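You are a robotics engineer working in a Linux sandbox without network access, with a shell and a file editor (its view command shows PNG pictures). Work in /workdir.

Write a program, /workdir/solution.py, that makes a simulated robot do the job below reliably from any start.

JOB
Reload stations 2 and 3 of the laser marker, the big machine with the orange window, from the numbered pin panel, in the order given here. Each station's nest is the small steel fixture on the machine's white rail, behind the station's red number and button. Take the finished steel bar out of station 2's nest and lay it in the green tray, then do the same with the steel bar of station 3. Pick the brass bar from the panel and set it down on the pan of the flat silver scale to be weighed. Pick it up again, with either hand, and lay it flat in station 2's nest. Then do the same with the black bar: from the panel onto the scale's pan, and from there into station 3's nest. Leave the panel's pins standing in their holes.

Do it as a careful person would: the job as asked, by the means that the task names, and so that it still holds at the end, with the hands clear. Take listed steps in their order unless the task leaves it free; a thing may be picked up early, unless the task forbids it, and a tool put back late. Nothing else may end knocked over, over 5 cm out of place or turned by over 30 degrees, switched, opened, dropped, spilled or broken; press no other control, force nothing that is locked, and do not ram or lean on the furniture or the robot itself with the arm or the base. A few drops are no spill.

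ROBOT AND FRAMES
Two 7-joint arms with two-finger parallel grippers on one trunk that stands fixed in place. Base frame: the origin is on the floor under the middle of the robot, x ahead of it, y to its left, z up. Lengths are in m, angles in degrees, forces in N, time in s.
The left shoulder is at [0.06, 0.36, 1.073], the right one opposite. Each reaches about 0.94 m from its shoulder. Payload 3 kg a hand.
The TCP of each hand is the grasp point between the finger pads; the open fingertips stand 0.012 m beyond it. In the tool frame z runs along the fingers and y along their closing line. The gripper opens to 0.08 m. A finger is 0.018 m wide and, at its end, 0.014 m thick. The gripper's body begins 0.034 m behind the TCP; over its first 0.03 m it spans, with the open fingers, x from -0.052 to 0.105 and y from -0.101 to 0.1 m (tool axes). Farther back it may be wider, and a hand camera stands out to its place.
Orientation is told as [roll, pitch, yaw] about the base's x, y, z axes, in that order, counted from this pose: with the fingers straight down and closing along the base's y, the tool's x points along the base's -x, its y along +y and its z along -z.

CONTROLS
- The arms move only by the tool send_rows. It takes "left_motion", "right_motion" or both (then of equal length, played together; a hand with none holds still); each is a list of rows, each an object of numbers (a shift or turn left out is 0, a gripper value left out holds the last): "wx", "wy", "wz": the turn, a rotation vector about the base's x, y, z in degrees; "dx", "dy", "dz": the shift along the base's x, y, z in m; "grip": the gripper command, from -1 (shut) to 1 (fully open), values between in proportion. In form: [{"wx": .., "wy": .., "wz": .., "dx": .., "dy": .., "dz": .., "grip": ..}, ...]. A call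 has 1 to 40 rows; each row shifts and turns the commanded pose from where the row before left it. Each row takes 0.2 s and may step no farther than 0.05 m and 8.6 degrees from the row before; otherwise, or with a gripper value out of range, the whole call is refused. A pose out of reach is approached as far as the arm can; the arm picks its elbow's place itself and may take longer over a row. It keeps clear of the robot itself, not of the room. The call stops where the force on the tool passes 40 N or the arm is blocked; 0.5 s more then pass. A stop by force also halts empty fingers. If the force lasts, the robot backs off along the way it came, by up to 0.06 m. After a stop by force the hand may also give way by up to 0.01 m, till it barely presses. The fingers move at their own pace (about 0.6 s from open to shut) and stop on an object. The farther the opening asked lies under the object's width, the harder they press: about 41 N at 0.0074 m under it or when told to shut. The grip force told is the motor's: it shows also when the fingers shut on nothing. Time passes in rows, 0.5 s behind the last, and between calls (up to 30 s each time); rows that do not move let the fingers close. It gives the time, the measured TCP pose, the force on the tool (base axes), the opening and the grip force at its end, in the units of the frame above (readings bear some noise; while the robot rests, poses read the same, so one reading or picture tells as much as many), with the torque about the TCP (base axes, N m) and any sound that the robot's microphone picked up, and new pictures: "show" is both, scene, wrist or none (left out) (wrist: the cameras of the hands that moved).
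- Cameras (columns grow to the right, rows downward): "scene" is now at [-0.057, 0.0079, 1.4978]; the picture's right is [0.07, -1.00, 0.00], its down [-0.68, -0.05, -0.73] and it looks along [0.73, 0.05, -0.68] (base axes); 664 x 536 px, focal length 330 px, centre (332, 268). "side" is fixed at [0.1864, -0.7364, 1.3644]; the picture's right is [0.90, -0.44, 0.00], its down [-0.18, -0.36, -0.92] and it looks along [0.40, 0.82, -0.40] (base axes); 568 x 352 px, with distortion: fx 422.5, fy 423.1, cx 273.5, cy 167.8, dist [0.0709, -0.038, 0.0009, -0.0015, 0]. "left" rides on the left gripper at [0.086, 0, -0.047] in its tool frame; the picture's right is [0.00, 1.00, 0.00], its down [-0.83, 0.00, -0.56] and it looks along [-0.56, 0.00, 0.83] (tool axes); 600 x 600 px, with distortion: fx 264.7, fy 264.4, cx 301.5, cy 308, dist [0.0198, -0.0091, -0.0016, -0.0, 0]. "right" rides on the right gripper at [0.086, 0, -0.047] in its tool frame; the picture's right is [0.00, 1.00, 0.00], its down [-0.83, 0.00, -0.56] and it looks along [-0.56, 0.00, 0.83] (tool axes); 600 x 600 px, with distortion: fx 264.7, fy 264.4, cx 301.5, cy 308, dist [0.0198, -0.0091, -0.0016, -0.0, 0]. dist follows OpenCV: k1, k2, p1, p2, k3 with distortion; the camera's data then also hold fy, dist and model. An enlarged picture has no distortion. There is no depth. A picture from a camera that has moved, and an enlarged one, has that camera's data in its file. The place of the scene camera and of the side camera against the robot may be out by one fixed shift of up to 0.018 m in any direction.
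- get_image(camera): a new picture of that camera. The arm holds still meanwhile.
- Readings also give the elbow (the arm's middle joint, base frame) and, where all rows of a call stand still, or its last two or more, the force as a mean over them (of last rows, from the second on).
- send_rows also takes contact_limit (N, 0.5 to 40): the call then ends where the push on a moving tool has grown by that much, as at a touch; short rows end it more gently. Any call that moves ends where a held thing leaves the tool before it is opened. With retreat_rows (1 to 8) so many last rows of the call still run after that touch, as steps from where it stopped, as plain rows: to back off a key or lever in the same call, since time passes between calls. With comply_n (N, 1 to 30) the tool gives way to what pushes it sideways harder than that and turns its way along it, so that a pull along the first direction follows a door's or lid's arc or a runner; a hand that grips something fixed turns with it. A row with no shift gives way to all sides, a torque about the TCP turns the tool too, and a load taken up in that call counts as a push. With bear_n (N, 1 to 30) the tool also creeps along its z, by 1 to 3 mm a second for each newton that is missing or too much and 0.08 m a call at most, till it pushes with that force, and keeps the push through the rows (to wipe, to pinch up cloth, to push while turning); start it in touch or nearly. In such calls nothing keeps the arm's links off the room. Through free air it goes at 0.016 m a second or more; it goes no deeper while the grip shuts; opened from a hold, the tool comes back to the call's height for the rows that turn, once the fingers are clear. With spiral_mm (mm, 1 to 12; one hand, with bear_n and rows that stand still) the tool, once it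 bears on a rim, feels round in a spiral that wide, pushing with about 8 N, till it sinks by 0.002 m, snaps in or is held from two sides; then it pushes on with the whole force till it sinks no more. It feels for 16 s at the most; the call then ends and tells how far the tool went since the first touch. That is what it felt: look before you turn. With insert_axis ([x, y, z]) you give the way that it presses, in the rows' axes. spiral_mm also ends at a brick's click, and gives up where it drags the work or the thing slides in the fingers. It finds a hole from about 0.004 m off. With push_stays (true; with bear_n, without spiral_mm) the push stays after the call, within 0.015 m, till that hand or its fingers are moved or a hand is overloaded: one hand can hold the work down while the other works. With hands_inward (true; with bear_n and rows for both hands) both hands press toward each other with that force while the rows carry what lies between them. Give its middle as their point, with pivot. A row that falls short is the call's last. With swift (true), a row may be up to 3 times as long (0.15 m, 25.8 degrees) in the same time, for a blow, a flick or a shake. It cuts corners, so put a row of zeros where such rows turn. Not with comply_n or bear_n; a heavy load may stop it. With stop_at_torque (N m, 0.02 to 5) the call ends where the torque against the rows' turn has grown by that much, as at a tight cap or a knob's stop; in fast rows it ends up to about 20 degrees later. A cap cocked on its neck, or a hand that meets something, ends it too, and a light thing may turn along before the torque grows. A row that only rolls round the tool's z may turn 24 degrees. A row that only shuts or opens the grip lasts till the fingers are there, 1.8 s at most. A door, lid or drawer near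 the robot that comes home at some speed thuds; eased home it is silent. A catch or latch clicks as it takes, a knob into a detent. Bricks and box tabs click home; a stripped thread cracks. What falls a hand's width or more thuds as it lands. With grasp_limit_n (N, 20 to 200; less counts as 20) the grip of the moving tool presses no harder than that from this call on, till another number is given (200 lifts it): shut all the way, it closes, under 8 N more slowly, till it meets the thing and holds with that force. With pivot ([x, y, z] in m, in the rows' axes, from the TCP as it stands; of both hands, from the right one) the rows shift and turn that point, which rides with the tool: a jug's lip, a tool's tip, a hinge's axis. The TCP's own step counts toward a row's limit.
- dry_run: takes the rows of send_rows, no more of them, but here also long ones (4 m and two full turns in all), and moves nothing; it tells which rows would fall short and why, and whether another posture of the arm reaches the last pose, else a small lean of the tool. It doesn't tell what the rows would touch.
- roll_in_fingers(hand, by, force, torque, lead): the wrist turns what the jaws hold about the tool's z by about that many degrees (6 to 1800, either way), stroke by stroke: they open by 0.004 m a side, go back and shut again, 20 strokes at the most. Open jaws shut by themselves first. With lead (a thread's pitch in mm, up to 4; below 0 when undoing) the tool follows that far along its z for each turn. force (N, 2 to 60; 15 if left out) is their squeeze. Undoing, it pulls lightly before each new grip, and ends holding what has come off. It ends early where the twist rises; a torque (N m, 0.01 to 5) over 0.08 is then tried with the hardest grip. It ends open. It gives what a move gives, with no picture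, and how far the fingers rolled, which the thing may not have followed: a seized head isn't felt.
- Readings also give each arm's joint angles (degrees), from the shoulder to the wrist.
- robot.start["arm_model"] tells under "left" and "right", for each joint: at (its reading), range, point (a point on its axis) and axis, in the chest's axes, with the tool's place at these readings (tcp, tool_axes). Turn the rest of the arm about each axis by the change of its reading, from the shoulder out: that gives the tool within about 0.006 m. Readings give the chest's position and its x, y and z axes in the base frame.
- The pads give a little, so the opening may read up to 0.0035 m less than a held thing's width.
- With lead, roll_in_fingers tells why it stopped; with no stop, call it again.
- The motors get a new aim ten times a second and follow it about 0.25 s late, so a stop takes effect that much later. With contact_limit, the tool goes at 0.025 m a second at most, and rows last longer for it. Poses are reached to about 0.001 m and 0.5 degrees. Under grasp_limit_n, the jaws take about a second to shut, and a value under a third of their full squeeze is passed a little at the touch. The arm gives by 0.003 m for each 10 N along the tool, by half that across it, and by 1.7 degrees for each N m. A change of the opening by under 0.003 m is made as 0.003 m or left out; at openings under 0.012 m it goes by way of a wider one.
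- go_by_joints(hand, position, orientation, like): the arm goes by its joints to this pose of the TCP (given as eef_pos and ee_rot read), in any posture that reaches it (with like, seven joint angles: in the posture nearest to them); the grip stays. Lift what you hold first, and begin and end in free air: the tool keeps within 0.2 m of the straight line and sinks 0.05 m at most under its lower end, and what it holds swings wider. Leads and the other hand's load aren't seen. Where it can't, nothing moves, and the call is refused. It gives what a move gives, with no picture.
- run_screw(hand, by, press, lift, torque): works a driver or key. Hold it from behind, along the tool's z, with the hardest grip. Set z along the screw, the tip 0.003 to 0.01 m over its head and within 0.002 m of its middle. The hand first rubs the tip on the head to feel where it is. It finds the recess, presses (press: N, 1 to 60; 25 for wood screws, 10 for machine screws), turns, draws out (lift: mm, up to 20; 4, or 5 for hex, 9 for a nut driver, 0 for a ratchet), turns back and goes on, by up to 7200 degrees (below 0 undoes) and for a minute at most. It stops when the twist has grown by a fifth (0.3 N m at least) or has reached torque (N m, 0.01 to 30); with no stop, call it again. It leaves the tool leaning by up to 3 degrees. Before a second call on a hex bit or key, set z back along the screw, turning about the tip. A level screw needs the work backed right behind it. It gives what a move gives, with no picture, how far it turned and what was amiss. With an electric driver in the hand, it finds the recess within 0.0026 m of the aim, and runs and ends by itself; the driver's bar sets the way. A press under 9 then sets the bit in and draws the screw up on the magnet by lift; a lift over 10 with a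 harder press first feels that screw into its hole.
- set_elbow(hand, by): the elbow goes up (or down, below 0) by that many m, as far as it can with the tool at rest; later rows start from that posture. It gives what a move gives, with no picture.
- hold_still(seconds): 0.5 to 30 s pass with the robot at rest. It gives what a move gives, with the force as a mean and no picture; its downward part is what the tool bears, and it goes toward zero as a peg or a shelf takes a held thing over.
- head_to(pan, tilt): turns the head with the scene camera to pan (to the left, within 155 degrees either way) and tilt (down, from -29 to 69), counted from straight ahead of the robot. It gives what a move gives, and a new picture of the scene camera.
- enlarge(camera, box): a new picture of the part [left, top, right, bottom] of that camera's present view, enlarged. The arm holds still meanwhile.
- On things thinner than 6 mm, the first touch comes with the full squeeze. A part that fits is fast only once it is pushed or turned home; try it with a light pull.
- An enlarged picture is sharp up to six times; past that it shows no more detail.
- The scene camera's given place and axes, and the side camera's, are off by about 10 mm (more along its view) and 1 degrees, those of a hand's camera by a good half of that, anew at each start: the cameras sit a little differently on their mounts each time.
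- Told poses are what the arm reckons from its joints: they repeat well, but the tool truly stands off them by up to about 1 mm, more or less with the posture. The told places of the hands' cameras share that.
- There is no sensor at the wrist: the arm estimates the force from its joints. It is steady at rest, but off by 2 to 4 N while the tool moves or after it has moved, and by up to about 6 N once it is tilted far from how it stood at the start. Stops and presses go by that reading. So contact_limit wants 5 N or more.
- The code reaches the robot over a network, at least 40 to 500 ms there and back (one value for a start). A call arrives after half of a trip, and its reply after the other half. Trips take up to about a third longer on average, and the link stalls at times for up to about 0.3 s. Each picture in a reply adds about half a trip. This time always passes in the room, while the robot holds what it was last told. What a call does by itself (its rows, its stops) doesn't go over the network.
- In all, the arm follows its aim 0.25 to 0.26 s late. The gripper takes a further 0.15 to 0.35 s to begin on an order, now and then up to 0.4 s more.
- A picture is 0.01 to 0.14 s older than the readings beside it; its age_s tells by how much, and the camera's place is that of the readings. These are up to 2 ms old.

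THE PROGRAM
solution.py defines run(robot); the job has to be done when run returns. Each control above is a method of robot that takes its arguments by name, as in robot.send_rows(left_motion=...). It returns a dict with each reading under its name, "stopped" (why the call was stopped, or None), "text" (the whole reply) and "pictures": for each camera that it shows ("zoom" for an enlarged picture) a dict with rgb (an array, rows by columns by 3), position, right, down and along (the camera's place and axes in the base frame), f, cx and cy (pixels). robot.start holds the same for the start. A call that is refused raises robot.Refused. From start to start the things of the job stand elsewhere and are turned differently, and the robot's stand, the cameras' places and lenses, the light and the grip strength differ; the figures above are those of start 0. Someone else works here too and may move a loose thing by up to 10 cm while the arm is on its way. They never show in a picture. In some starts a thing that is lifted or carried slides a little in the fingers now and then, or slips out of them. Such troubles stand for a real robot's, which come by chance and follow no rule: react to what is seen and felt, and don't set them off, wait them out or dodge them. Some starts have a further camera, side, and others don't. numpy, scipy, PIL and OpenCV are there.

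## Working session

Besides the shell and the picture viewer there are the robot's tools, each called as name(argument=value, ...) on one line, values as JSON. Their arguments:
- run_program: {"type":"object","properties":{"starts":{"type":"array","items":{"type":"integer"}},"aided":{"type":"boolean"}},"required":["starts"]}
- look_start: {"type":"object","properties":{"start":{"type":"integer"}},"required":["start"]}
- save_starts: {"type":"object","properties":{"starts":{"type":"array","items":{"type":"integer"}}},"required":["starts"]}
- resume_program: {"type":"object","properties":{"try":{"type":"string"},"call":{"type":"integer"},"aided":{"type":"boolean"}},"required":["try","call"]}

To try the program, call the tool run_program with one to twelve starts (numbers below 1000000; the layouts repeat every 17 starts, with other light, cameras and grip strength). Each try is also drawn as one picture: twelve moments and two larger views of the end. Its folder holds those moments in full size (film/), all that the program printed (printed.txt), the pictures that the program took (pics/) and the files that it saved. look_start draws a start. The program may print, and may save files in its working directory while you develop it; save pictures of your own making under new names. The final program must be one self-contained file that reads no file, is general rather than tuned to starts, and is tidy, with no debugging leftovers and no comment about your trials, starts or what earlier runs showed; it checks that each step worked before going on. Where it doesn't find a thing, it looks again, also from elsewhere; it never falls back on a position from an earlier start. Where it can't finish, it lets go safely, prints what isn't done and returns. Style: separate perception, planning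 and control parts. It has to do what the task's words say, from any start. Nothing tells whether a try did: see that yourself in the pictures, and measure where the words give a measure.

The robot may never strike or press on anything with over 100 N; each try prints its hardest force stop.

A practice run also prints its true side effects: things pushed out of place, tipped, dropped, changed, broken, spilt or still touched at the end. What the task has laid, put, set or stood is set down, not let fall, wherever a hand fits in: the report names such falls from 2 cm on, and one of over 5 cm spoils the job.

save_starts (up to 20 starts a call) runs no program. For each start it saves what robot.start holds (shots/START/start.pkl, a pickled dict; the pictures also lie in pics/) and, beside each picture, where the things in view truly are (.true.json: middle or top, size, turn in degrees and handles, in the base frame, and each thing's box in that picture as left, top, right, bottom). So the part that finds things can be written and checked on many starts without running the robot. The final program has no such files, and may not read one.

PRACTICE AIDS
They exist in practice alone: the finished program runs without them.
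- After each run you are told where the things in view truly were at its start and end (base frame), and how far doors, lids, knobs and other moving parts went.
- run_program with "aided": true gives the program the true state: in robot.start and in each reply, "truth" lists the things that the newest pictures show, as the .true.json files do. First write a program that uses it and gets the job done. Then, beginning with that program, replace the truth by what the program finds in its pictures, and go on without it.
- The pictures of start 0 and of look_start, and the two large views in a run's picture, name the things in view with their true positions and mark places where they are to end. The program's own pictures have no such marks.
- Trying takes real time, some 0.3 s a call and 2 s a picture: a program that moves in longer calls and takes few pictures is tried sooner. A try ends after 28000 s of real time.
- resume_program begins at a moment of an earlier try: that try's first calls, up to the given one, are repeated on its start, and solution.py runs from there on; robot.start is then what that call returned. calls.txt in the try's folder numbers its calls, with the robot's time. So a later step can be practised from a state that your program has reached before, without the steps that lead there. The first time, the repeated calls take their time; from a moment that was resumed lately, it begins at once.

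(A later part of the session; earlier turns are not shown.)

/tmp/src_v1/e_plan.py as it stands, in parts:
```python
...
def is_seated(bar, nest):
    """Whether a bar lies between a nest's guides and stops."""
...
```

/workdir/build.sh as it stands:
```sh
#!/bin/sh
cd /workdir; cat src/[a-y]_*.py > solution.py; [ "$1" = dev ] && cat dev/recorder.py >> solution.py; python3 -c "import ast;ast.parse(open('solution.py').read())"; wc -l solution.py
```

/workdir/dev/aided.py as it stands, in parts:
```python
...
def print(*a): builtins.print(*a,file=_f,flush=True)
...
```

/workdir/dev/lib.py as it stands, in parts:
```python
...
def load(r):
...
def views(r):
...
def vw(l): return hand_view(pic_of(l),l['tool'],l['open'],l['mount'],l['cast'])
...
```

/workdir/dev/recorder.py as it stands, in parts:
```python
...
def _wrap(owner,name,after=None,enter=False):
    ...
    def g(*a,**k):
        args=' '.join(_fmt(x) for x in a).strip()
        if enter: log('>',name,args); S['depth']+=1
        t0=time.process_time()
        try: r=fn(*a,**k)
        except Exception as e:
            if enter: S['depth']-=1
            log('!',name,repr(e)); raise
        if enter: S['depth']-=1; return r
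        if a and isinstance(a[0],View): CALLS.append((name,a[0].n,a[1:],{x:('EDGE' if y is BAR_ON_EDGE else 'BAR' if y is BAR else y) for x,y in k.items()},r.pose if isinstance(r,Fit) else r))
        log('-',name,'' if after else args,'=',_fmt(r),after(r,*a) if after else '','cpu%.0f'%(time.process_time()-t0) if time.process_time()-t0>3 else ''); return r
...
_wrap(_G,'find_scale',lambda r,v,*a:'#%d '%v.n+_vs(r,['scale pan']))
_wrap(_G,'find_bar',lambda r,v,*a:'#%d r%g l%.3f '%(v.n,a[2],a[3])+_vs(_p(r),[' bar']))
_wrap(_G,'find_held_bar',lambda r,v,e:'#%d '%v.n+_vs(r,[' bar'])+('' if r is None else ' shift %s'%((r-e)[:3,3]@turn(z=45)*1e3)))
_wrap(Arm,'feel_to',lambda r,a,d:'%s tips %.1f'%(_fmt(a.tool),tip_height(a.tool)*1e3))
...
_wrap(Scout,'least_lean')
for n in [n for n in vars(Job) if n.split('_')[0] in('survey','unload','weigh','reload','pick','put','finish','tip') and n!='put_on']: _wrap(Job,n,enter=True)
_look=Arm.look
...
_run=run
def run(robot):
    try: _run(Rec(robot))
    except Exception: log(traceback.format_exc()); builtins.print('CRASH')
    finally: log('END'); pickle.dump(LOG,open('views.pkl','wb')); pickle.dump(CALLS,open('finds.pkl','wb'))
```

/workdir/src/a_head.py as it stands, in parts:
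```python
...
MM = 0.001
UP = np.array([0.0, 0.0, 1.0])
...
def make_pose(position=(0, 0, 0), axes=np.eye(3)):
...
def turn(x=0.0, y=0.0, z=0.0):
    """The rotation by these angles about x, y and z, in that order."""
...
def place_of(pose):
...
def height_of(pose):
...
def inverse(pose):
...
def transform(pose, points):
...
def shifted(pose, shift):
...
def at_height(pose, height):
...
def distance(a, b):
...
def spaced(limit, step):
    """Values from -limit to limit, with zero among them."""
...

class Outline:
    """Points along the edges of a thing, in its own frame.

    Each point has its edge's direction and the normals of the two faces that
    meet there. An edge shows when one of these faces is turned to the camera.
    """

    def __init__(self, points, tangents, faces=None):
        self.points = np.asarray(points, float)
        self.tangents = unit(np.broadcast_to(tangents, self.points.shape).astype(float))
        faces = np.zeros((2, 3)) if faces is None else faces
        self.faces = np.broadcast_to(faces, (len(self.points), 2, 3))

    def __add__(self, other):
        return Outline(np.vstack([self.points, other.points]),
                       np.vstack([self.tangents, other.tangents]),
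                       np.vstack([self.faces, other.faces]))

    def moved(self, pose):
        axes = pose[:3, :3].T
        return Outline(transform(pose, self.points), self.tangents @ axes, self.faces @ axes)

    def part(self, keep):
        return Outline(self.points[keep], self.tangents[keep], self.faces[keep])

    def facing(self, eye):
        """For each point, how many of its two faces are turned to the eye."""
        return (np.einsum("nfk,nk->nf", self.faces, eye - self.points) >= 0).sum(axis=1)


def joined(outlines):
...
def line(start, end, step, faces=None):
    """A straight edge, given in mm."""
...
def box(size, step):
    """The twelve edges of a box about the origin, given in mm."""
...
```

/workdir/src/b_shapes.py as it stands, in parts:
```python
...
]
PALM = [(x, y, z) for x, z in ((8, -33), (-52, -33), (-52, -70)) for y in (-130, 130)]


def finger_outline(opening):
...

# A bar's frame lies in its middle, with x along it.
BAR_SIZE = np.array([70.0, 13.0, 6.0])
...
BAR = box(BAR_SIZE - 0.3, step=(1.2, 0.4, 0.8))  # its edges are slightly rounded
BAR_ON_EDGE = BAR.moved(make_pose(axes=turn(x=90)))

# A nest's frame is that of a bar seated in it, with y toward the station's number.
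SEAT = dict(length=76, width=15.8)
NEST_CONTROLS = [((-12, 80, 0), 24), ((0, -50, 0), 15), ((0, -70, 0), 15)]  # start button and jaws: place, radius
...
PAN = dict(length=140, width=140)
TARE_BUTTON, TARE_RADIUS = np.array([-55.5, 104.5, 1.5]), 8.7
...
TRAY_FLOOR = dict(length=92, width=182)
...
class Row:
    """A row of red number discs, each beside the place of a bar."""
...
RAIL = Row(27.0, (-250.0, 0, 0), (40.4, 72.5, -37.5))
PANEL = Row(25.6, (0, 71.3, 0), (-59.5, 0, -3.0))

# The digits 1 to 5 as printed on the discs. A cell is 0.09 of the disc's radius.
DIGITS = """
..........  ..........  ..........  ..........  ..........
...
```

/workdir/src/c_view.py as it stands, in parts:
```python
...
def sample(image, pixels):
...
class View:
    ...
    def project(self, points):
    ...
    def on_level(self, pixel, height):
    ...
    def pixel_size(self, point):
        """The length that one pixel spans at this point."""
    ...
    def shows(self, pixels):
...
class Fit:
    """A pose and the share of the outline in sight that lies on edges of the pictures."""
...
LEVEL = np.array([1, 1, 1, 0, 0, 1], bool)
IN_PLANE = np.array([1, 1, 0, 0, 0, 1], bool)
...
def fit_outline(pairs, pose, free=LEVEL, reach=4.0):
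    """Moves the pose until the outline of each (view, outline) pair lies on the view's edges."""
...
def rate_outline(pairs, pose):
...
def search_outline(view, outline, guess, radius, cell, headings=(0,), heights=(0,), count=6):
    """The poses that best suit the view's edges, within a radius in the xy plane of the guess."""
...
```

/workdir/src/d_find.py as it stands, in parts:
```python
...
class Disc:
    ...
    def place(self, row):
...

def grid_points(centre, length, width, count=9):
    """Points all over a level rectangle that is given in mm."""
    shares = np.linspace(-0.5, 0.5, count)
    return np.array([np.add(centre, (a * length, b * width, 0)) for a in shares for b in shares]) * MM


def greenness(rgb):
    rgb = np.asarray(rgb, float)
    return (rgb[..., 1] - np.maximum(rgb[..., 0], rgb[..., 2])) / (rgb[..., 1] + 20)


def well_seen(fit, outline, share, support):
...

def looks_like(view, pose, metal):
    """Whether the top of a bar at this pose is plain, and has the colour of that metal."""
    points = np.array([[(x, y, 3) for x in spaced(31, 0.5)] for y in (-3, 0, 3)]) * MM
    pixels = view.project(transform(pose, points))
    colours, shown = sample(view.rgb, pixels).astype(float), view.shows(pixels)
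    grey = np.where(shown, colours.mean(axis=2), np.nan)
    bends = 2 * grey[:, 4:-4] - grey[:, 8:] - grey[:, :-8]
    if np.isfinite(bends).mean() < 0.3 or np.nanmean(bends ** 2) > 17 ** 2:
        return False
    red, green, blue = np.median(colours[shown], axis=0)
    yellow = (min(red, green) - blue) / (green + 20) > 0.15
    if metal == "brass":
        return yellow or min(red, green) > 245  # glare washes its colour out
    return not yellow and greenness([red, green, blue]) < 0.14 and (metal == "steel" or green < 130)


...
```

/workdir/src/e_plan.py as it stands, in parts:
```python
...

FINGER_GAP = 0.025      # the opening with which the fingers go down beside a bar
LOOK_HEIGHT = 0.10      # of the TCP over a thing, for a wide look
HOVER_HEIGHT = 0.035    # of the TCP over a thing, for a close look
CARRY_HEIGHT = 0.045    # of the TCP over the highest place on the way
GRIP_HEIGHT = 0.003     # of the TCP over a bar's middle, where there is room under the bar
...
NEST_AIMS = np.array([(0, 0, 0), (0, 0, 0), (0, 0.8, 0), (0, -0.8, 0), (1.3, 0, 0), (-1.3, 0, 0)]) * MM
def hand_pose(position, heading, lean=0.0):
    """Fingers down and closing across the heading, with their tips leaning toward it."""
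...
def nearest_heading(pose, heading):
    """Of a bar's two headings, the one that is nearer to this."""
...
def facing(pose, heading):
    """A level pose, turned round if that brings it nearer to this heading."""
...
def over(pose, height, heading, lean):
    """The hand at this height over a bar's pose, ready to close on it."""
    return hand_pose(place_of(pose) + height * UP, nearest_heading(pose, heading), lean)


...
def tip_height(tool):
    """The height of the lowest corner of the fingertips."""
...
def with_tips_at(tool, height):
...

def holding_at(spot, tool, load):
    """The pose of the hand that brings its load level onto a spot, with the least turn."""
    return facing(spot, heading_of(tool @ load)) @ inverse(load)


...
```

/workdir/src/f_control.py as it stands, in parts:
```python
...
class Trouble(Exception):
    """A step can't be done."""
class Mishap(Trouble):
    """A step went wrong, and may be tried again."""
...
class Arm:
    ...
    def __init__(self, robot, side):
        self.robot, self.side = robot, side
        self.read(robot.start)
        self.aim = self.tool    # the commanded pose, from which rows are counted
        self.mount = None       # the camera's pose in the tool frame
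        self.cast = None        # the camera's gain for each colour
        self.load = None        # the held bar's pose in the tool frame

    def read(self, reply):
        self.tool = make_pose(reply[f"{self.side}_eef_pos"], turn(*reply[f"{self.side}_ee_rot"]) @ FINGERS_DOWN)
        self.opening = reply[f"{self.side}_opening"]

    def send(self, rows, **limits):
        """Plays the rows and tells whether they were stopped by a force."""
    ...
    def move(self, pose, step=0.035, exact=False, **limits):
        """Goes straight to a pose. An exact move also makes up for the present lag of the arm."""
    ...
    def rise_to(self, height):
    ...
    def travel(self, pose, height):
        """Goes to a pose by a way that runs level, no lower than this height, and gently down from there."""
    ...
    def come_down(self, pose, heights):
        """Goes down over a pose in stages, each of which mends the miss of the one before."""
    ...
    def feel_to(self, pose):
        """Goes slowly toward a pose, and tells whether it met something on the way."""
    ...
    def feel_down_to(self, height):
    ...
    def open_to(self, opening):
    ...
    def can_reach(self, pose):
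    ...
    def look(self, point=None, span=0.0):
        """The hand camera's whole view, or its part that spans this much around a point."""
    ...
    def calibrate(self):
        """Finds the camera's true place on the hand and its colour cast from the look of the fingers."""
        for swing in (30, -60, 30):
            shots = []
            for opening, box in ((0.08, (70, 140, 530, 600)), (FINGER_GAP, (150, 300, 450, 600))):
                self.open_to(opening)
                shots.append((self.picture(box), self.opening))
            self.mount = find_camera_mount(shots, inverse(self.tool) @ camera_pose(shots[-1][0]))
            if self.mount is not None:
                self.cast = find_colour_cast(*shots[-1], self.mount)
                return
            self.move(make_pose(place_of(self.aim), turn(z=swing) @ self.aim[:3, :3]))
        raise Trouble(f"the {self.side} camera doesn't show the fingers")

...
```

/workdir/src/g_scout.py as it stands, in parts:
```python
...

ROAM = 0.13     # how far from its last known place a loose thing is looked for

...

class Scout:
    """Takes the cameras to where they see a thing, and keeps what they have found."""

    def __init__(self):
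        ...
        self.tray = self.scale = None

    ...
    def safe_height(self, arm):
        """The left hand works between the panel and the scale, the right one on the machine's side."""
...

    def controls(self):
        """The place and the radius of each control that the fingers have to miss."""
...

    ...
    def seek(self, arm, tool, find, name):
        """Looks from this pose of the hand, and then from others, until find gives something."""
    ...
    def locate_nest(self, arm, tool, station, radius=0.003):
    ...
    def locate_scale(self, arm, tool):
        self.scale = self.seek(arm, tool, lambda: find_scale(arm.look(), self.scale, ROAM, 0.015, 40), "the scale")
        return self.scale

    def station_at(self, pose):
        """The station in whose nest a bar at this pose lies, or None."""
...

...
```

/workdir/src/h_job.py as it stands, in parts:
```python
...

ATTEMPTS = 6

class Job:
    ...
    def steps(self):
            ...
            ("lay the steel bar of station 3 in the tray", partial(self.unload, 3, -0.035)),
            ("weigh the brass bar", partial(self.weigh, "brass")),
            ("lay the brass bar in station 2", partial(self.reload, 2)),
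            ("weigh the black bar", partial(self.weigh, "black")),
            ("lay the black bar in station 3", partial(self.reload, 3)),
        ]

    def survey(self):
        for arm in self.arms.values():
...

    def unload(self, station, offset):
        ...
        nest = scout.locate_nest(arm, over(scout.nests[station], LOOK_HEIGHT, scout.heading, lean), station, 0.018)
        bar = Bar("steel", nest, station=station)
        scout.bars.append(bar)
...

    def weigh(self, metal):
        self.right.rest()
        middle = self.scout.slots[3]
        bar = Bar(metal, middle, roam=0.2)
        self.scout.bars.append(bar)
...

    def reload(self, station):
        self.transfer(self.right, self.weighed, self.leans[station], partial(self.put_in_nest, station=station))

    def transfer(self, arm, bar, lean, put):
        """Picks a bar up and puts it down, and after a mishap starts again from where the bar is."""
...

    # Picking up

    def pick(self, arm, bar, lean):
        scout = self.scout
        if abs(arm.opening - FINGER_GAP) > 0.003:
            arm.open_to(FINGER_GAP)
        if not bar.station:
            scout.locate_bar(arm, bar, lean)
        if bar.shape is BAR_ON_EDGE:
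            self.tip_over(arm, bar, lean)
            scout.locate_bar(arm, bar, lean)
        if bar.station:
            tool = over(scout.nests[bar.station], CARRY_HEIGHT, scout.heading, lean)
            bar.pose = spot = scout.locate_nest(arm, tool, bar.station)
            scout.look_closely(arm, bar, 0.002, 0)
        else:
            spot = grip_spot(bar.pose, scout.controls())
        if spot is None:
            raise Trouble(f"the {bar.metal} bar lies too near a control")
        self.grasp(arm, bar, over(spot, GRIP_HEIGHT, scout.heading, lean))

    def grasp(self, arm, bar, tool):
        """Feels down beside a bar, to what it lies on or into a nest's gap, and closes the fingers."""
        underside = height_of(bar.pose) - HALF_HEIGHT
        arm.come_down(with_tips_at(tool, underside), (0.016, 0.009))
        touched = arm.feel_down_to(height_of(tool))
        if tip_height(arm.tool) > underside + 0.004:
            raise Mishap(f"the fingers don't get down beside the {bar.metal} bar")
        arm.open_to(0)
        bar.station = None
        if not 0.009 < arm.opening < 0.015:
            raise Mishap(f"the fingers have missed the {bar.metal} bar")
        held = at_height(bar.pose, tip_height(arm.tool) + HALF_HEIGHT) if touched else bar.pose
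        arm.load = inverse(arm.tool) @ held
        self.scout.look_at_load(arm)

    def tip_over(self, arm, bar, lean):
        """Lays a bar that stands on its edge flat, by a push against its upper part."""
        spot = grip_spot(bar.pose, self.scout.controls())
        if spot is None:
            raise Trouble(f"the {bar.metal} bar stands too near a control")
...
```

View /workdir/pics/t.png

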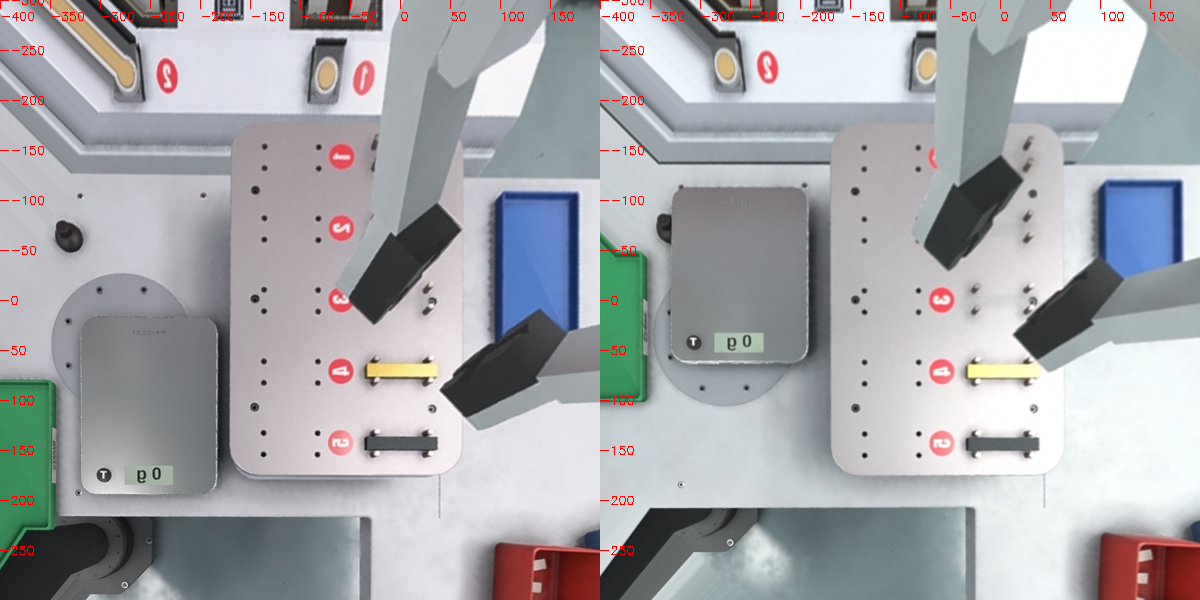

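```bash
cd /workdir; cp -r src /tmp/src_v2; cat > /tmp/ed.py <<'E'
def sub(p,a,b):
    p='/workdir/'+p; s=open(p).read(); assert s.count(a)==1,(p,a,s.count(a)); open(p,'w').write(s.replace(a,b))
def between(p,a,b,new):
    p='/workdir/'+p; s=open(p).read(); i=s.index(a); j=s.index(b,i) if b else len(s); open(p,'w').write(s[:i]+new+s[j:])
E
python3 - <<'E'
exec(open('/tmp/ed.py').read())
p='src/a_head.py'
sub(p,'''class Outline:''','''def grid_points(centre, length, width, count=9):
    """Points all over a level rectangle that is given in mm."""
    shares = np.linspace(-0.5, 0.5, count)
    return np.array([np.add(centre, (a * length, b * width, 0)) for a in shares for b in shares]) * MM


class Outline:''')
p='src/b_shapes.py'
sub(p,'''for y in (-130, 130)]
''','''for y in (-130, 130)]
HAND_UNDERSIDE = grid_points((26.5, 0, -34), 157, 202)
''')
between(p,"# A bar's frame lies","# A nest's frame",'''BAR_LENGTH, BAR_WIDTH, BAR_THICKNESS = 70.0, 13.0, 6.0
HALF_HEIGHT = BAR_THICKNESS * MM / 2


class Stance:
    """The shape of a bar that lies this wide and high. Its frame lies in its middle, with x along it."""

    def __init__(self, width, height):
        self.width, self.half_height = width * MM, height * MM / 2
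        size = np.array([BAR_LENGTH, width, height]) - 0.3  # its edges are slightly rounded
        x, y, z = size / 2
        self.outline = box(size, step=(1.2, 0.4, 0.8))
        self.top_sides = ([line((2 - x, side, z), (x - 2, side, z), 1) for side in (-y, y)]
                          + [line((end, 1 - y, z), (end, y - 1, z), 0.4) for end in (-x, x)])
        self.beyond_ends = joined(line((end * 1.1, side, z), (end * 1.5, side, z), 1)
                                  for end in (-x, x) for side in (-y, y))
        self.top_lanes = np.array([[(along, lane, z) for along in spaced(x - 4, 0.5)]
                                   for lane in (-y / 2, 0, y / 2)]) * MM


FLAT, ON_EDGE = Stance(BAR_WIDTH, BAR_THICKNESS), Stance(BAR_THICKNESS, BAR_WIDTH)

''')
sub(p,'''PANEL = Row(25.6, (0, 71.3, 0), (-59.5, 0, -3.0))
''','''PANEL = Row(25.6, (0, 71.3, 0), (-59.5, 0, -3.0))
SLOT_PINS = [((x, y, 0), 3) for x in (-27, 27) for y in (-10, 10)]     # place, radius
PANEL_CORNERS = np.array([(-170, -177, -200), (63, 177, -3)]) * MM     # from the place of number 3
''')
p='src/d_find.py'
between(p,"def grid_points","def greenness","")
between(p,"def looks_like",None,'''def has_colour(view, pose, stance, metal):
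    """Whether the top of a bar at this pose has the colour of that metal."""
    colours = view.colours(transform(pose, stance.top_lanes.reshape(-1, 3)))
    if len(colours) < 150:
        return False
    colour = red, green, blue = np.median(colours, axis=0)
    yellow = (min(red, green) - blue) / (green + 20) > 0.15
    if metal == "brass":
        return yellow or (colour * view.cast)[:2].min() > 220   # glare washes its colour out
    return not yellow and np.ptp(colour) < 0.3 * (colour.max() + 20) and (metal == "steel" or green < 130)


def is_plain(view, pose, stance):
    """Whether the top of a bar at this pose shows no marks, but for what may cover one side of it."""
    pixels = view.project(transform(pose, stance.top_lanes))
    grey, shown = sample(view.raw, pixels).mean(axis=2), view.shows(pixels)
    bends = (2 * grey[:, 4:-4] - grey[:, 8:] - grey[:, :-8]) * (shown[:, 8:] & shown[:, :-8])
    return np.median(bends.std(axis=1)) < 17


def rate_bar(view, fit, stance):
    """A fit rated anew: a bar shows all sides of its top, and they stop at its ends."""
    sides = [(rate_outline([(view, side)], fit.pose), side) for side in stance.top_sides]
    top = sum(rated.support if well_seen(rated, side, 0.4, -1) else 0.5 for rated, side in sides) / 4
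    running_on = rate_outline([(view, stance.beyond_ends)], fit.pose).support
    return Fit(fit.pose, (fit.support + top) / 2 - max(running_on - 0.15, 0), fit.seen)


def find_bar(view, metal, stance, guess, radius, leeway, swing=90, possible=lambda pose: True):
    """The best fit of a bar of this metal at a possible pose near a guess, or None."""
    def suits(pose):
        return (abs(height_of(pose) - height_of(guess)) < leeway + 3 * MM and possible(pose)
                and has_colour(view, pose, stance, metal))

    cell = max(0.8 * MM, 1.5 * view.pixel_size(place_of(guess)), radius / 120)
    heights = spaced(leeway, 0.05 * (height_of(view.pose) - height_of(guess)))
    poses = search_outline(view, stance.outline, guess, radius, cell, spaced(swing, 3), heights, 300)
    fits = [fit_outline([(view, stance.outline)], pose, LEVEL if leeway else IN_PLANE)
            for pose in islice(filter(suits, poses), 24)]
    fits = [rate_bar(view, fit, stance) for fit in fits if suits(fit.pose) and is_plain(view, fit.pose, stance)]
    return max((fit for fit in fits if fit.support > 0.55), key=lambda fit: fit.support, default=None)


def find_held_bar(view, stance, expected):
    """The pose of a bar between the pads, which may have slid from where it is expected, or None."""
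    slides = [shifted(expected, -drop * MM * UP) for drop in range(0, 9, 2)]
    fits = [fit_outline([(view, stance.outline)], pose, LEVEL) for pose in slides]
    fits = [fit for fit in fits if well_seen(fit, stance.outline, 0.2, 0.5)]
    best = max(fits, key=lambda fit: fit.support - 15 * distance(place_of(fit.pose), place_of(expected)),
               default=None)
    return best and best.pose


''')
p='src/e_plan.py'
sub(p,'''FINGER_GAP = 0.025      # the opening with which the fingers go down beside a bar
''','''FULL_OPENING = 0.08
FINGER_ROOM = 0.012     # by which the opening exceeds a bar as the fingers go down beside it
FINGER_GAP = BAR_WIDTH * MM + FINGER_ROOM
''')
sub(p,'''    """The hand at this height over a bar's pose, ready to close on it."""
    return hand_pose(place_of(pose) + height * UP, nearest_heading(pose, heading), lean)''','''    """The hand at this height over a bar's pose, ready to close on it. Crosswise, it points to the right."""
    return hand_pose(place_of(pose) + height * UP, nearest_heading(pose, heading - 20), lean)''')
between(p,"def holding_at",None,'''def holding_at(spot, load, heading):
    """The pose of the hand, nearest to this heading, that brings its load level and square onto a spot."""
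    tools = [spot @ make_pose(axes=turn(z=angle)) @ inverse(load) for angle in range(0, 360, 90)]
    return min(tools, key=partial(angle_between, hand_pose(place_of(spot), heading)))


def grips(bar, stance, heading, lean):
    """Hand poses and widths, the best first: across a bar's middle, by both ends, across it near an end."""
    ways = [(0, 0, stance.width), (0, 90, BAR_LENGTH * MM), (-0.026, 0, stance.width), (0.026, 0, stance.width)]
    return [(over(bar @ make_pose((along, 0, 0), turn(z=angle)), GRIP_HEIGHT, heading, lean), width)
            for along, angle, width in ways]


def fits_a_nest(load, stance):
    """Whether a bar is held flat and across its middle, as the gap in a nest calls for."""
    return stance is FLAT and abs(load[1, 0]) < 0.5 and abs(place_of(inverse(load))[0]) < 0.0075


def fingers_miss(tool, width, obstacles):
    """Whether fingers that close on this width stay off each (place, radius), seen from above."""
    tips = transform(tool, np.vstack([grid_points((0, side * (width / MM / 2 + 10), 12), 18, 20) for side in (-1, 1)]))
    return all(np.linalg.norm((tips - place)[:, :2], axis=1).min() > radius + 4 * MM for place, radius in obstacles)


def body_misses(tool, frame, corners):
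    """Whether the gripper's body stays off the block between two corners in a frame."""
    points = transform(inverse(frame) @ tool, HAND_UNDERSIDE)
    return not ((points > corners[0] - 6 * MM) & (points < corners[1] + 6 * MM)).all(axis=1).any()


def lying_on(surface, offset=(0, 0)):
    """The pose of a bar that lies on a surface, along its x axis."""
    return surface @ make_pose((*offset, HALF_HEIGHT))


def lies_within(bar, surface, length, width):
    """Whether a bar lies flat on a surface, wholly inside this size in mm."""
    corners = transform(inverse(surface) @ bar, grid_points((0, 0, -BAR_THICKNESS / 2), BAR_LENGTH, BAR_WIDTH, 2))
    return bool((np.abs(corners / MM) < (length / 2, width / 2, 4.5)).all())


''')
p='src/f_control.py'
sub(p,'''        self.load = None
        self.send([{"grip": opening / 0.04 - 1}])
''','''        self.load = None
        self.send([{"grip": min(2 * opening / FULL_OPENING - 1, 1)}])

    def let_go(self):
        self.open_to(self.opening + FINGER_ROOM)
''')
sub(p,"((0.08, (70","((FULL_OPENING, (70")
p='src/g_scout.py'
between(p,"ROAM = 0.13","class Scout",'''SCALE_ROAM = 0.13   # how far from its last known place the scale is looked for
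BAR_ROAM = 0.20     # the same for a bar


@dataclass(eq=False)
class Bar:
    """A bar, the station that it comes from or goes to, and how it was last seen."""
    metal: str
    station: int
    pose: np.ndarray
    stance: Stance = FLAT
    seated: bool = False    # in its station's nest
    grips_tried: int = 0    # where it lies now


''')
sub(p,"self.scale, ROAM, 0.015","self.scale, SCALE_ROAM, 0.015")
between(p,"    def controls(self)","    def survey",'''    def has_room(self, tool, width):
        """Whether a hand that closes on this width stays off the controls, the pins and the panel."""
        obstacles = ([(nest, *control) for nest in self.nests.values() for control in NEST_CONTROLS]
                     + [(slot, *pin) for slot in self.slots.values() for pin in SLOT_PINS]
                     + [(self.scale, TARE_BUTTON, TARE_RADIUS)])
        obstacles = [(transform(pose, np.multiply(place, MM)), radius * MM) for pose, place, radius in obstacles]
        return fingers_miss(tool, width, obstacles) and body_misses(tool, self.slots[3], PANEL_CORNERS)

''')
between(p,"    def station_at",None,'''    def is_seated(self, bar):
        offset = inverse(self.nests[bar.station]) @ bar.pose
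        return bar.stance is FLAT and np.linalg.norm(place_of(offset)) < 5 * MM and abs(nearest_heading(offset, 0)) < 6

    def sight_bar(self, arm, bar, ruled_out):
        """What seems to be a bar in a wide view, at its own level or else wherever it can have fallen, or None."""
        view = arm.look()
        taken = [(place_of(other.pose), 0.012) for other in self.bars + ruled_out if other is not bar]
        taken += [(place_of(nest), 0.04) for station, nest in self.nests.items() if station != bar.station]

        def possible(pose):
            pixel = view.project(place_of(pose))
            return (place_of(inverse(self.nests[bar.station]) @ pose)[1] > -0.02    # not inside the machine
                    and all(distance(view.on_level(pixel, place[2]), place) > room for place, room in taken))

        lowest, highest = height_of(self.tray) - 0.006, self.safe_height(arm) - CARRY_HEIGHT + 0.008
        searches = [(FLAT, height_of(bar.pose), 0)] if height_of(bar.pose) < highest else []
        searches += [(stance, (lowest + highest) / 2, (highest - lowest) / 2) for stance in (FLAT, ON_EDGE)]
        best, seen = 0, None
        for stance, level, leeway in searches:
            guess = make_pose(place_of(at_height(bar.pose, level)), turn(z=self.heading))
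            fit = find_bar(view, bar.metal, stance, guess, BAR_ROAM, leeway, possible=possible)
            if fit and fit.support > best:
                best, seen = fit.support, Bar(bar.metal, bar.station, fit.pose, stance)
            if best > 0.8:
                break
        return seen

    def locate_bar(self, arm, bar, lean):
        """Finds a bar from above, and brings the hand down to a close look that confirms it."""
        ruled_out = []

        def find():
            seen = self.sight_bar(arm, bar, ruled_out)
            if seen is None:
                return None
            hover = over(seen.pose, HOVER_HEIGHT, self.heading, lean)
            if not body_misses(hover, self.slots[3], PANEL_CORNERS):
                hover = at_height(hover, height_of(self.slots[3]))
            if arm.can_reach(hover):
                arm.travel(hover, self.safe_height(arm))
                if self.look_closely(arm, seen, 0.008, 0.006):
                    return seen
            ruled_out.append(seen)
            return None

        tool = hand_pose(place_of(bar.pose) + LOOK_HEIGHT * UP, self.heading, lean)
        seen = self.seek(arm, at_height(tool, max(height_of(tool), self.safe_height(arm))), find, f"the {bar.metal} bar")
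        if distance(place_of(seen.pose), place_of(bar.pose)) > 0.005:
            bar.grips_tried = 0
        bar.pose, bar.stance, bar.seated = seen.pose, seen.stance, self.is_seated(seen)

    @staticmethod
    def look_closely(arm, bar, radius, leeway):
        """Whether a bar is seen near its pose, which is then brought up to date."""
        view = arm.look(place_of(bar.pose), 0.08 + 2 * radius)
        fit = find_bar(view, bar.metal, bar.stance, bar.pose, radius, leeway, swing=9)
        if fit:
            bar.pose = fit.pose
        return bool(fit)

    @staticmethod
    def look_at_load(arm, bar):
        expected = arm.tool @ arm.load
        held = find_held_bar(arm.look(place_of(expected), 0.065), bar.stance, expected)
        if held is not None:
            arm.load = inverse(arm.tool) @ held


''')
p='src/h_job.py'
sub(p,"ATTEMPTS = 6","ATTEMPTS = 8")
sub(p,'partial(self.weigh, "brass")','partial(self.weigh, "brass", 2)')
sub(p,'partial(self.weigh, "black")','partial(self.weigh, "black", 3)')
sub(p,'partial(self.reload, 2)','self.reload')
sub(p,'partial(self.reload, 3)','self.reload')
sub(p,'bar = Bar("steel", nest, station=station)','bar = Bar("steel", station, nest, seated=True)')
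sub(p,'def weigh(self, metal):','def weigh(self, metal, station):')
sub(p,'Bar(metal, middle, roam=0.2)','Bar(metal, station, middle)')
between(p,"    def reload","    def transfer",'''    def reload(self):
        self.transfer(self.right, self.weighed, self.leans[self.weighed.station], self.put_in_nest)

''')
between(p,"    # Picking up","def run(robot)",'''    # Picking up

    def pick(self, arm, bar, lean):
        """Finds a bar and takes it by the first grip that has not failed where it lies."""
        scout = self.scout
        if abs(arm.opening - FINGER_GAP) > 0.003:
            arm.rise_to(scout.safe_height(arm))
            arm.open_to(FINGER_GAP)
        if not bar.seated:
            scout.locate_bar(arm, bar, lean)
        if bar.seated:
            tool = over(scout.nests[bar.station], CARRY_HEIGHT, scout.heading, lean)
            bar.pose = scout.locate_nest(arm, tool, bar.station)
            choices = grips(bar.pose, FLAT, scout.heading, lean)[:1]
            scout.look_closely(arm, bar, 0.002, 0)
        else:
            choices = [(tool, width) for tool, width in grips(bar.pose, bar.stance, scout.heading, lean)
                       if scout.has_room(tool, width) and arm.can_reach(tool)]
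        if not choices:
            raise Trouble(f"the hand has no room to take the {bar.metal} bar")
        bar.seated, bar.grips_tried = False, bar.grips_tried + 1
        self.grasp(arm, bar, *choices[(bar.grips_tried - 1) % len(choices)])
        bar.grips_tried = 0

    def grasp(self, arm, bar, tool, width):
        """Feels down beside a bar, to what it lies on or into a nest's gap, and closes the fingers."""
        if width != FLAT.width:
            arm.travel(at_height(tool, self.scout.safe_height(arm)), self.scout.safe_height(arm))
            arm.open_to(width + FINGER_ROOM)
        half_height = bar.stance.half_height
        underside = height_of(bar.pose) - half_height
        arm.come_down(with_tips_at(tool, underside + 2 * half_height), (0.010, 0.003))
        touched = arm.feel_down_to(height_of(tool))
        if tip_height(arm.tool) > underside + 0.004:
            raise Mishap(f"the fingers don't get down beside the {bar.metal} bar")
        arm.open_to(0)
        if abs(arm.opening - width) > 0.0035:
            arm.open_to(width + FINGER_ROOM)
            raise Mishap(f"the fingers have missed the {bar.metal} bar")
        held = at_height(bar.pose, tip_height(arm.tool) + half_height) if touched else bar.pose
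        arm.load = inverse(arm.tool) @ held
        self.scout.look_at_load(arm, bar)

    # Putting down

    def set_down(self, arm, spot):
        """Lowers the load over a spot until it or the fingertips touch, lets go and tells where it lies."""
        tool = holding_at(spot, arm.load, self.scout.heading)
        tool = with_tips_at(tool, max(tip_height(tool), height_of(spot) - HALF_HEIGHT))
        arm.travel(shifted(tool, 0.012 * UP), self.scout.safe_height(arm))
        if not arm.feel_down_to(height_of(tool) - 0.025):
            raise Mishap("there is nothing under the bar to set it on")
        held = facing(arm.tool @ arm.load, 0)
        lying = at_height(held, min(height_of(held), tip_height(arm.tool) + HALF_HEIGHT))
        arm.rise_to(height_of(arm.tool) + MM)  # so that the opening fingers don't drag the surface along
        arm.let_go()
        return lying

    @staticmethod
    def tip_over(arm, bar):
        """Lays a bar that stands on its edge between the fingers flat, by a push against its upper part."""
        arm.move(with_tips_at(arm.aim, height_of(bar.pose) + 0.0055), exact=True)
        way = arm.aim[:3, 1]
        arm.feel_to(shifted(arm.aim, 0.014 * way))
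        bar.pose, bar.stance = shifted(bar.pose, (ON_EDGE.half_height + HALF_HEIGHT) * way), FLAT

    def put_on(self, arm, bar, surface, locate, size, offset):
        """Lays a bar on a loose thing, which locate finds, and checks that it lies inside this size."""
        height = self.scout.safe_height(arm)
        tool = at_height(holding_at(lying_on(surface, offset), arm.load, self.scout.heading), height)
        bar.pose = self.set_down(arm, lying_on(locate(arm, tool), offset))
        if bar.stance is ON_EDGE and arm.opening < FINGER_GAP:
            self.tip_over(arm, bar)
        arm.rise_to(height_of(bar.pose) + CARRY_HEIGHT)
        flat = bar.stance is FLAT and self.scout.look_closely(arm, bar, 0.008, 0.004)
        if not (flat and lies_within(bar.pose, locate(arm, at_height(arm.aim, height)), **size)):
            raise Mishap(f"the {bar.metal} bar doesn't lie where it should")

    def put_in_tray(self, arm, bar, offset):
        self.put_on(arm, bar, self.scout.tray, self.scout.locate_tray, TRAY_FLOOR, (0, offset))

    def put_on_scale(self, arm, bar, offset=0.0):
        self.put_on(arm, bar, self.scout.scale, self.scout.locate_scale, PAN, (offset, 0))

    def put_in_nest(self, arm, bar):
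        """Seats a bar in its nest. One that is held amiss goes back on the pan, for a better grip."""
        scout = self.scout
        if not (fits_a_nest(arm.load, bar.stance) and any(self.lower_into_nest(arm, bar, aim) for aim in NEST_AIMS)):
            self.put_on_scale(arm, bar, -0.02)
            raise Mishap(f"the {bar.metal} bar doesn't go into the nest of station {bar.station}")
        arm.let_go()
        bar.pose = nest = scout.locate_nest(arm, at_height(arm.aim, scout.safe_height(arm)), bar.station)
        if not (scout.look_closely(arm, bar, 0.002, 0) and lies_within(bar.pose, nest, **SEAT)):
            raise Mishap(f"the {bar.metal} bar is not seated in the nest of station {bar.station}")

    def lower_into_nest(self, arm, bar, aim):
        """Whether the held bar goes down onto the seat at this place in its nest's frame."""
        scout = self.scout
        ahead = shifted(scout.nests[bar.station], turn(z=scout.heading) @ (0.02, 0, 0))
        tool = at_height(holding_at(ahead, arm.load, scout.heading), height_of(ahead) + HOVER_HEIGHT)
        nest = scout.locate_nest(arm, tool, bar.station)
        scout.look_at_load(arm, bar)
        tool = holding_at(nest @ make_pose(aim), arm.load, scout.heading)
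        arm.come_down(tool, (0.022, 0.014, 0.008))
        return arm.feel_down_to(height_of(tool) - 0.006) and height_of(arm.tool) < height_of(tool) + 0.002


''')
p='dev/recorder.py'
sub(p,"a[1:],{x:('EDGE' if y is BAR_ON_EDGE else 'BAR' if y is BAR else y) for x,y in k.items()}","[('EDGE' if y is ON_EDGE else 'FLAT' if y is FLAT else y) for y in a[1:]],{x:y for x,y in k.items() if x!='possible'}")
sub(p,"'#%d r%g l%.3f '%(v.n,a[2],a[3])","'#%d %s r%g l%.3f '%(v.n,'E'*(a[1] is ON_EDGE),a[3],a[4])")
sub(p,"lambda r,v,e:","lambda r,v,s,e:")
sub(p,"'finish','tip') and n!='put_on'","'finish','grasp') and n!='put_on'")
E
cat > dev/t20.py <<'E'
"""new find_bar on the bar set"""
from lib import *
import time
from multiprocessing import Pool
cv2.setNumThreads(1)
S=pickle.load(open('dev/barset.pkl','rb'))
def one(s):
    v=vw(s['l']); b=s['bar']; m=b[0] if b else s['args'][0]; edge=b and 45<b[3]<135; t0=time.time()
    others=[x[1] for x in s['all'] if b is None or distance(x[1],b[1])>.001]
    poss=lambda p:all(distance(v.on_level(v.project(place_of(p)),c[2]),c)>.012 for c in others)
    if s['kind']=='wide':
        g=make_pose([*s['start'][:2],.97],turn(z=45)) if s['drop'] else s['args'][1]
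        T=[(FLAT,height_of(g),0)] if b and not s['drop'] and abs(b[1][2]-height_of(g))<.006 else []
        T+=[(x,.9005,.028) for x in (FLAT,ON_EDGE)]; best=None
        for st,z,lee in T:
            f=find_bar(v,m,st,at_height(g,z),.2,lee,possible=poss)
            if f and (not best or f.support>best.support): best=f; best.edge=st is ON_EDGE
            if best and best.support>.8: break
    else:
        if s['drop']:
            if edge: return None
            g,rad,lee=make_pose(b[1]+[.002,-.002,.003],turn(z=b[2]+2)),.008,.006
        else: g,rad,lee=s['args'][1:4]
        best=find_bar(v,m,FLAT,g,rad,lee,swing=9)
        if best: best.edge=False
    err=None if not(b and best) else (place_of(best.pose)-b[1])@turn(z=45)/MM
    return s['tag'],s['kind'],m,b and b[3],best and round(best.support,2),best and best.edge,err,time.time()-t0
with Pool(2) as p: R=[r for r in p.map(one,[s for s in S if s['kind'] in sys.argv[1]],1) if r]
for k in sys.argv[1].split(','):
    Q=[r for r in R if r[1]==k]; G=[r for r in Q if r[6] is not None and np.abs(r[6]).max()<(7 if k=='wide' else 2.5)]
    print(k,len(Q),'good',len(G),'rating',np.percentile([r[4] for r in G],[0,3,10,50]),'cpu %.1f'%np.mean([r[-1] for r in Q]))
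    for r in Q:
        if not any(r is g for g in G) and (r[3] is not None or r[4]): print('  ',*r[:1],*r[2:7])
E
export OMP_NUM_THREADS=1 OPENBLAS_NUM_THREADS=1; time python3 dev/t20.py close,zoom,nest
```

```text
close 131 good 114 rating [0.81 0.86 0.89 0.94] cpu 0.4
   013_start9#30 steel 0 0.63 False [2.72 1.78 0.24]
   013_start9#90 black 4 0.67 False [ 0.24 -1.12 -2.9 ]
   011_start1#33 steel 180 None None None
   011_start1#35 steel 180 None None None
   012_start20#46 black 0 0.83 False [-5.07  1.19  3.2 ]
zoom 26 good 19 rating [0.81 0.81 0.81 0.9 ] cpu 0.4
   013_start2#76 brass 0 0.81 False [-4.56 -1.36  3.68]
   013_start2#93 black 1 0.87 False [-4.24 -0.99  2.19]
   013_start5#36 brass 0 0.86 False [ 0.36 -0.84 -3.34]
   013_start6#112 black 1 0.87 False [-3.17  0.52  2.67]
   013_start9#79 black 1 0.88 False [-3.69 -0.08  3.75]
   013_start9#84 black 1 0.87 False [-3.96 -0.93  3.19]
   013_start9#89 black 4 0.76 False [-0.7  -4.95  2.24]
nest 48 good 47 rating [0.66 0.67 0.72 0.84] cpu 0.2
real	0m43.285s
user	1m22.576s
sys	0m2.044s
```

```bash
cd /workdir; export OMP_NUM_THREADS=1 OPENBLAS_NUM_THREADS=1; time python3 dev/t20.py wide
```

```text
wide 168 good 137 rating [0.6  0.72 0.81 0.92] cpu 4.0
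   013_start2#46 steel 180 0.81 False [-3.21  3.57 13.57]
   013_start2#95 black 90 0.69 False [ -23.44 -188.55   17.27]
   013_start2#96 black 90 0.62 True [ -24.26 -217.08  -13.83]
   013_start2#97 black 90 0.85 False [ -28.7  -190.42    0.47]
   013_start5#45 brass 180 0.7 False [  80.25 -124.52   16.52]
   013_start6#76 steel 172 0.82 False [-3.73 -1.9   7.31]
   013_start9#32 steel 0 0.78 False [-5.03  2.45 17.99]
   013_start9#43 steel 90 0.95 True [-4.32 -6.14  9.65]
   013_start9#81 black 1 0.93 False [  1.01  -1.74 -11.96]
   013_start9#86 black 4 0.65 True [-42.62 -26.78 -22.69]
   013_start9#88 black 4 0.68 False [-11.98 -11.97 -33.76]
   012_start24#24 steel None 0.68 True None
   012_start24#26 steel None 0.69 True None
   012_start24#28 steel None 0.69 True None
   012_start24#30 steel None 0.56 True None
   012_start24#32 steel None 0.64 True None
   012_start24#34 steel None 0.65 True None
   012_start24#36 steel None 0.61 False None
   012_start24#38 steel 0 None None None
   012_start24#40 steel 0 0.65 True [ -3.57  26.81 -17.32]
   012_start24#53 steel None 0.87 False None
   012_start24#54 steel None 0.82 False None
   012_start24#55 steel None 0.78 True None
   012_start24#56 steel None 0.88 False None
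   012_start24#57 steel None 0.74 False None
   012_start24#58 steel None 0.85 False None
   012_start24#59 steel None 0.7 False None
   012_start24#60 steel None 0.7 True None
   012_start24#61 steel None 0.83 False None
   012_start24#62 steel None 0.71 False None
   012_start24#63 steel None 0.87 False None
real	5m41.223s
user	10m38.438s
sys	0m4.685s
```

```bash
cd /workdir; python3 - <<'E'
exec(open('/tmp/ed.py').read())
p='src/d_find.py'
sub(p,'''    return max((fit for fit in fits if fit.support > 0.55), key=lambda fit: fit.support, default=None)
''','''    return max((fit for fit in fits if fit.support > 0.55), default=None,
               key=lambda fit: fit.support - min(15 * rise(fit.pose), 0.07))
''')
sub(p,'''    def suits(pose):
        return (abs(height_of(pose) - height_of(guess)) < leeway + 3 * MM and possible(pose)
                and has_colour(view, pose, stance, metal))
''','''    def rise(pose):
        return abs(height_of(pose) - height_of(guess))

    def suits(pose):
        return rise(pose) < leeway + 3 * MM and possible(pose) and has_colour(view, pose, stance, metal)
''')
sub('src/g_scout.py',"self.look_closely(arm, seen, 0.008, 0.006)","self.look_closely(arm, seen, 0.015, 0.018)")
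E
cat > dev/t21.py <<'E'
"""held bar: old and new finder, from shifted guesses"""
from lib import *
from multiprocessing import Pool
cv2.setNumThreads(1)
NAME={'steel bar':'steel','brass bar':'brass','black aluminium bar':'black'}
S=[]
for r in sorted(glob.glob('/workdir/runs/012_*')+glob.glob('/workdir/runs/011_*')):
    r=r.split('/')[-1]; L=views(r)
    for name,n,a,k,res in pickle.load(open(f'/workdir/runs/{r}/finds.pkl','rb')):
        if name!='find_held_bar': continue
        B=[t for t in L[n]['truth'] if t['name'] in NAME and distance(t['centre'],place_of(a[0]))<.015]
        if B: S.append((f'{r[9:]}#{n}',L[n],a[0],NAME[B[0]['name']],np.array(B[0]['centre'])))
def one(s):
    tag,l,e,m,c=s; v=vw(l); out=[]
    for d in ((0,0,0),(.004,0,.002),(-.004,0,-.001)):
        g=shifted(e,turn(z=45)@d)
        a=find_held_bar(v,FLAT,g); b=find_bar(v,m,FLAT,g,.008,.006,swing=0)
        out.append([np.r_[((p[:3,3]-c)@turn(z=45)/MM)[[0,2]],sup] if p is not None else np.full(3,np.nan) for p,sup in ((a,0),(b and b.pose,b and b.support))])
    return tag,m,np.array(out),((e[:3,3]-c)@turn(z=45)/MM)[[0,2]]
with Pool(2) as p: R=p.map(one,S,1)
for m in('steel','brass','black'):
    A=np.array([r[2] for r in R if r[1]==m]); print(m,len(A),'none',np.isnan(A[...,0]).sum(0).tolist(),'along>1.5',(np.abs(A[...,0])>1.5).sum(0).tolist(),'z>1.5',(np.abs(A[...,1])>1.5).sum(0).tolist(),np.nanpercentile(A[:,0,1,2],[0,10,50]))
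for r in R:
    if not (np.abs(r[2][:,1,:2])<1.7).all(): print(r[0],r[1],r[3].round(1),r[2][0,0,:2].round(1),r[2][:,1].round(2).tolist())
E
export OMP_NUM_THREADS=1 OPENBLAS_NUM_THREADS=1; time python3 dev/t21.py
```

```text
steel 25 none [[0, 1], [0, 1], [8, 1]] along>1.5 [[3, 10], [21, 15], [16, 14]] z>1.5 [[1, 3], [15, 6], [4, 6]] [0.66 0.67 0.75]
brass 33 none [[0, 1], [0, 0], [1, 0]] along>1.5 [[1, 0], [6, 0], [25, 0]] z>1.5 [[4, 2], [9, 4], [11, 3]] [0.71 0.84 0.89]
black 34 none [[0, 0], [0, 0], [2, 0]] along>1.5 [[0, 0], [1, 0], [30, 0]] z>1.5 [[3, 3], [3, 3], [5, 3]] [0.84 0.86 0.9 ]
1#31 steel [ 0.2 -0.4] [-0.8  0. ] [[-5.72, 0.91, 0.69], [1.47, -0.43, 0.64], [-6.58, 1.5, 0.68]]
1#40 steel [0.1 0.1] [0.4 0. ] [[-4.65, 1.01, 0.67], [-4.65, 1.01, 0.67], [-8.76, 1.79, 0.72]]
3#28 steel [-0.2  0.4] [-0.6  0.5] [[-4.3, 1.08, 0.7], [-3.6, 1.32, 0.68], [-4.3, 1.08, 0.7]]
3#35 steel [-0.1  0.2] [ 0.3 -0. ] [[0.28, -0.04, 0.85], [-1.95, 2.25, 0.82], [0.28, -0.04, 0.84]]
17#30 steel [-0.8 -1.4] [-0.6 -1.3] [[-2.57, -0.94, 0.69], [-5.29, -0.41, 0.71], [1.6, -1.74, 0.69]]
17#37 steel [-0.2 -0.9] [-1.2 -0.6] [[-0.73, -1.18, 0.83], [-0.73, -1.18, 0.84], [-2.88, 1.26, 0.81]]
17#43 brass [-0.1 -0.4] [ 0.6 -1.7] [[-0.21, -1.38, 0.88], [0.59, -1.75, 0.9], [-0.1, -1.43, 0.9]]
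18#26 steel [-1.  -0.2] [-3.1  0.4] [[-5.97, -0.27, 0.67], [-3.58, -0.69, 0.71], [-3.58, -0.69, 0.71]]
18#33 steel [ 0.2 -0. ] [-1.2  0.8] [[-1.06, -0.29, 0.81], [-3.19, 1.54, 0.8], [0.29, -1.14, 0.83]]
18#47 brass [ 0.5 -1.8] [ 0.6 -1.9] [[0.5, -1.84, 0.84], [0.5, -1.84, 0.84], [0.5, -1.84, 0.84]]
19#30 steel [ 0.3 -0.7] [-0.4 -0.5] [[0.5, -1.04, 0.66], [-2.78, -0.08, 0.67], [1.77, -1.25, 0.69]]
19#37 steel [ 1.5 -1.1] [ 1.2 -1.1] [[0.93, -1.33, 0.84], [-0.9, 0.89, 0.84], [1.97, -1.73, 0.85]]
20#21 steel [-1.3 -1.6] [-0.1 -2. ] [[-7.0, -1.1, 0.7], [-2.84, -1.61, 0.69], [-0.07, -1.96, 0.7]]
20#28 steel [ 0.4 -1. ] [-1.3 -1.3] [[-0.62, -1.56, 0.8], [-3.39, 0.68, 0.76], [-2.74, 0.45, 0.76]]
20#42 brass [-0.9 -2.4] [-0.8 -2.5] [[nan, nan, nan], [-0.03, -2.62, 0.76], [-0.04, -2.62, 0.76]]
20#55 black [-0.8 -0.3] [ 0.  -2.7] [[0.0, -2.67, 0.86], [0.0, -2.67, 0.86], [0.0, -2.67, 0.86]]
21#20 steel [0.4 0.2] [-0.5  0.8] [[-6.51, 2.65, 0.68], [-1.25, 1.03, 0.61], [-1.25, 1.03, 0.61]]
21#27 steel [ 1.1 -0.6] [ 0.5 -0.4] [[0.49, -0.39, 0.92], [-1.66, 2.09, 0.82], [-0.1, -0.13, 0.92]]
22#22 steel [0.4 0.1] [-0.2  0. ] [[nan, nan, nan], [-3.74, 2.21, 0.56], [nan, nan, nan]]
23#34 steel [ 0.8 -0.5] [ 0.6 -0.3] [[-0.02, -0.46, 0.84], [-0.02, -0.46, 0.84], [-2.33, 0.8, 0.79]]
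24#23 steel [ 0.3 -0.1] [-0.5  0.3] [[-2.97, 1.67, 0.67], [nan, nan, nan], [-7.74, 2.95, 0.66]]
24#46 steel [-0.5 -0.1] [-0.9  0.1] [[-0.89, 0.11, 0.7], [-5.31, 1.36, 0.72], [3.59, -1.17, 0.63]]
25#24 steel [ 2.1 -0.4] [ 6.4 -1.3] [[-2.1, -0.25, 0.69], [-5.02, 0.13, 0.7], [0.23, -0.56, 0.7]]
26#24 steel [-0.9 -0.2] [-0.8 -0. ] [[-5.82, 0.77, 0.71], [-3.14, 0.35, 0.69], [-5.9, 0.78, 0.7]]
26#31 steel [ 0.5 -0.2] [ 0.7 -0.3] [[0.73, -0.33, 0.83], [-2.12, 2.01, 0.81], [1.35, -0.56, 0.83]]
real	1m2.683s
user	1m42.753s
sys	0m1.097s
```

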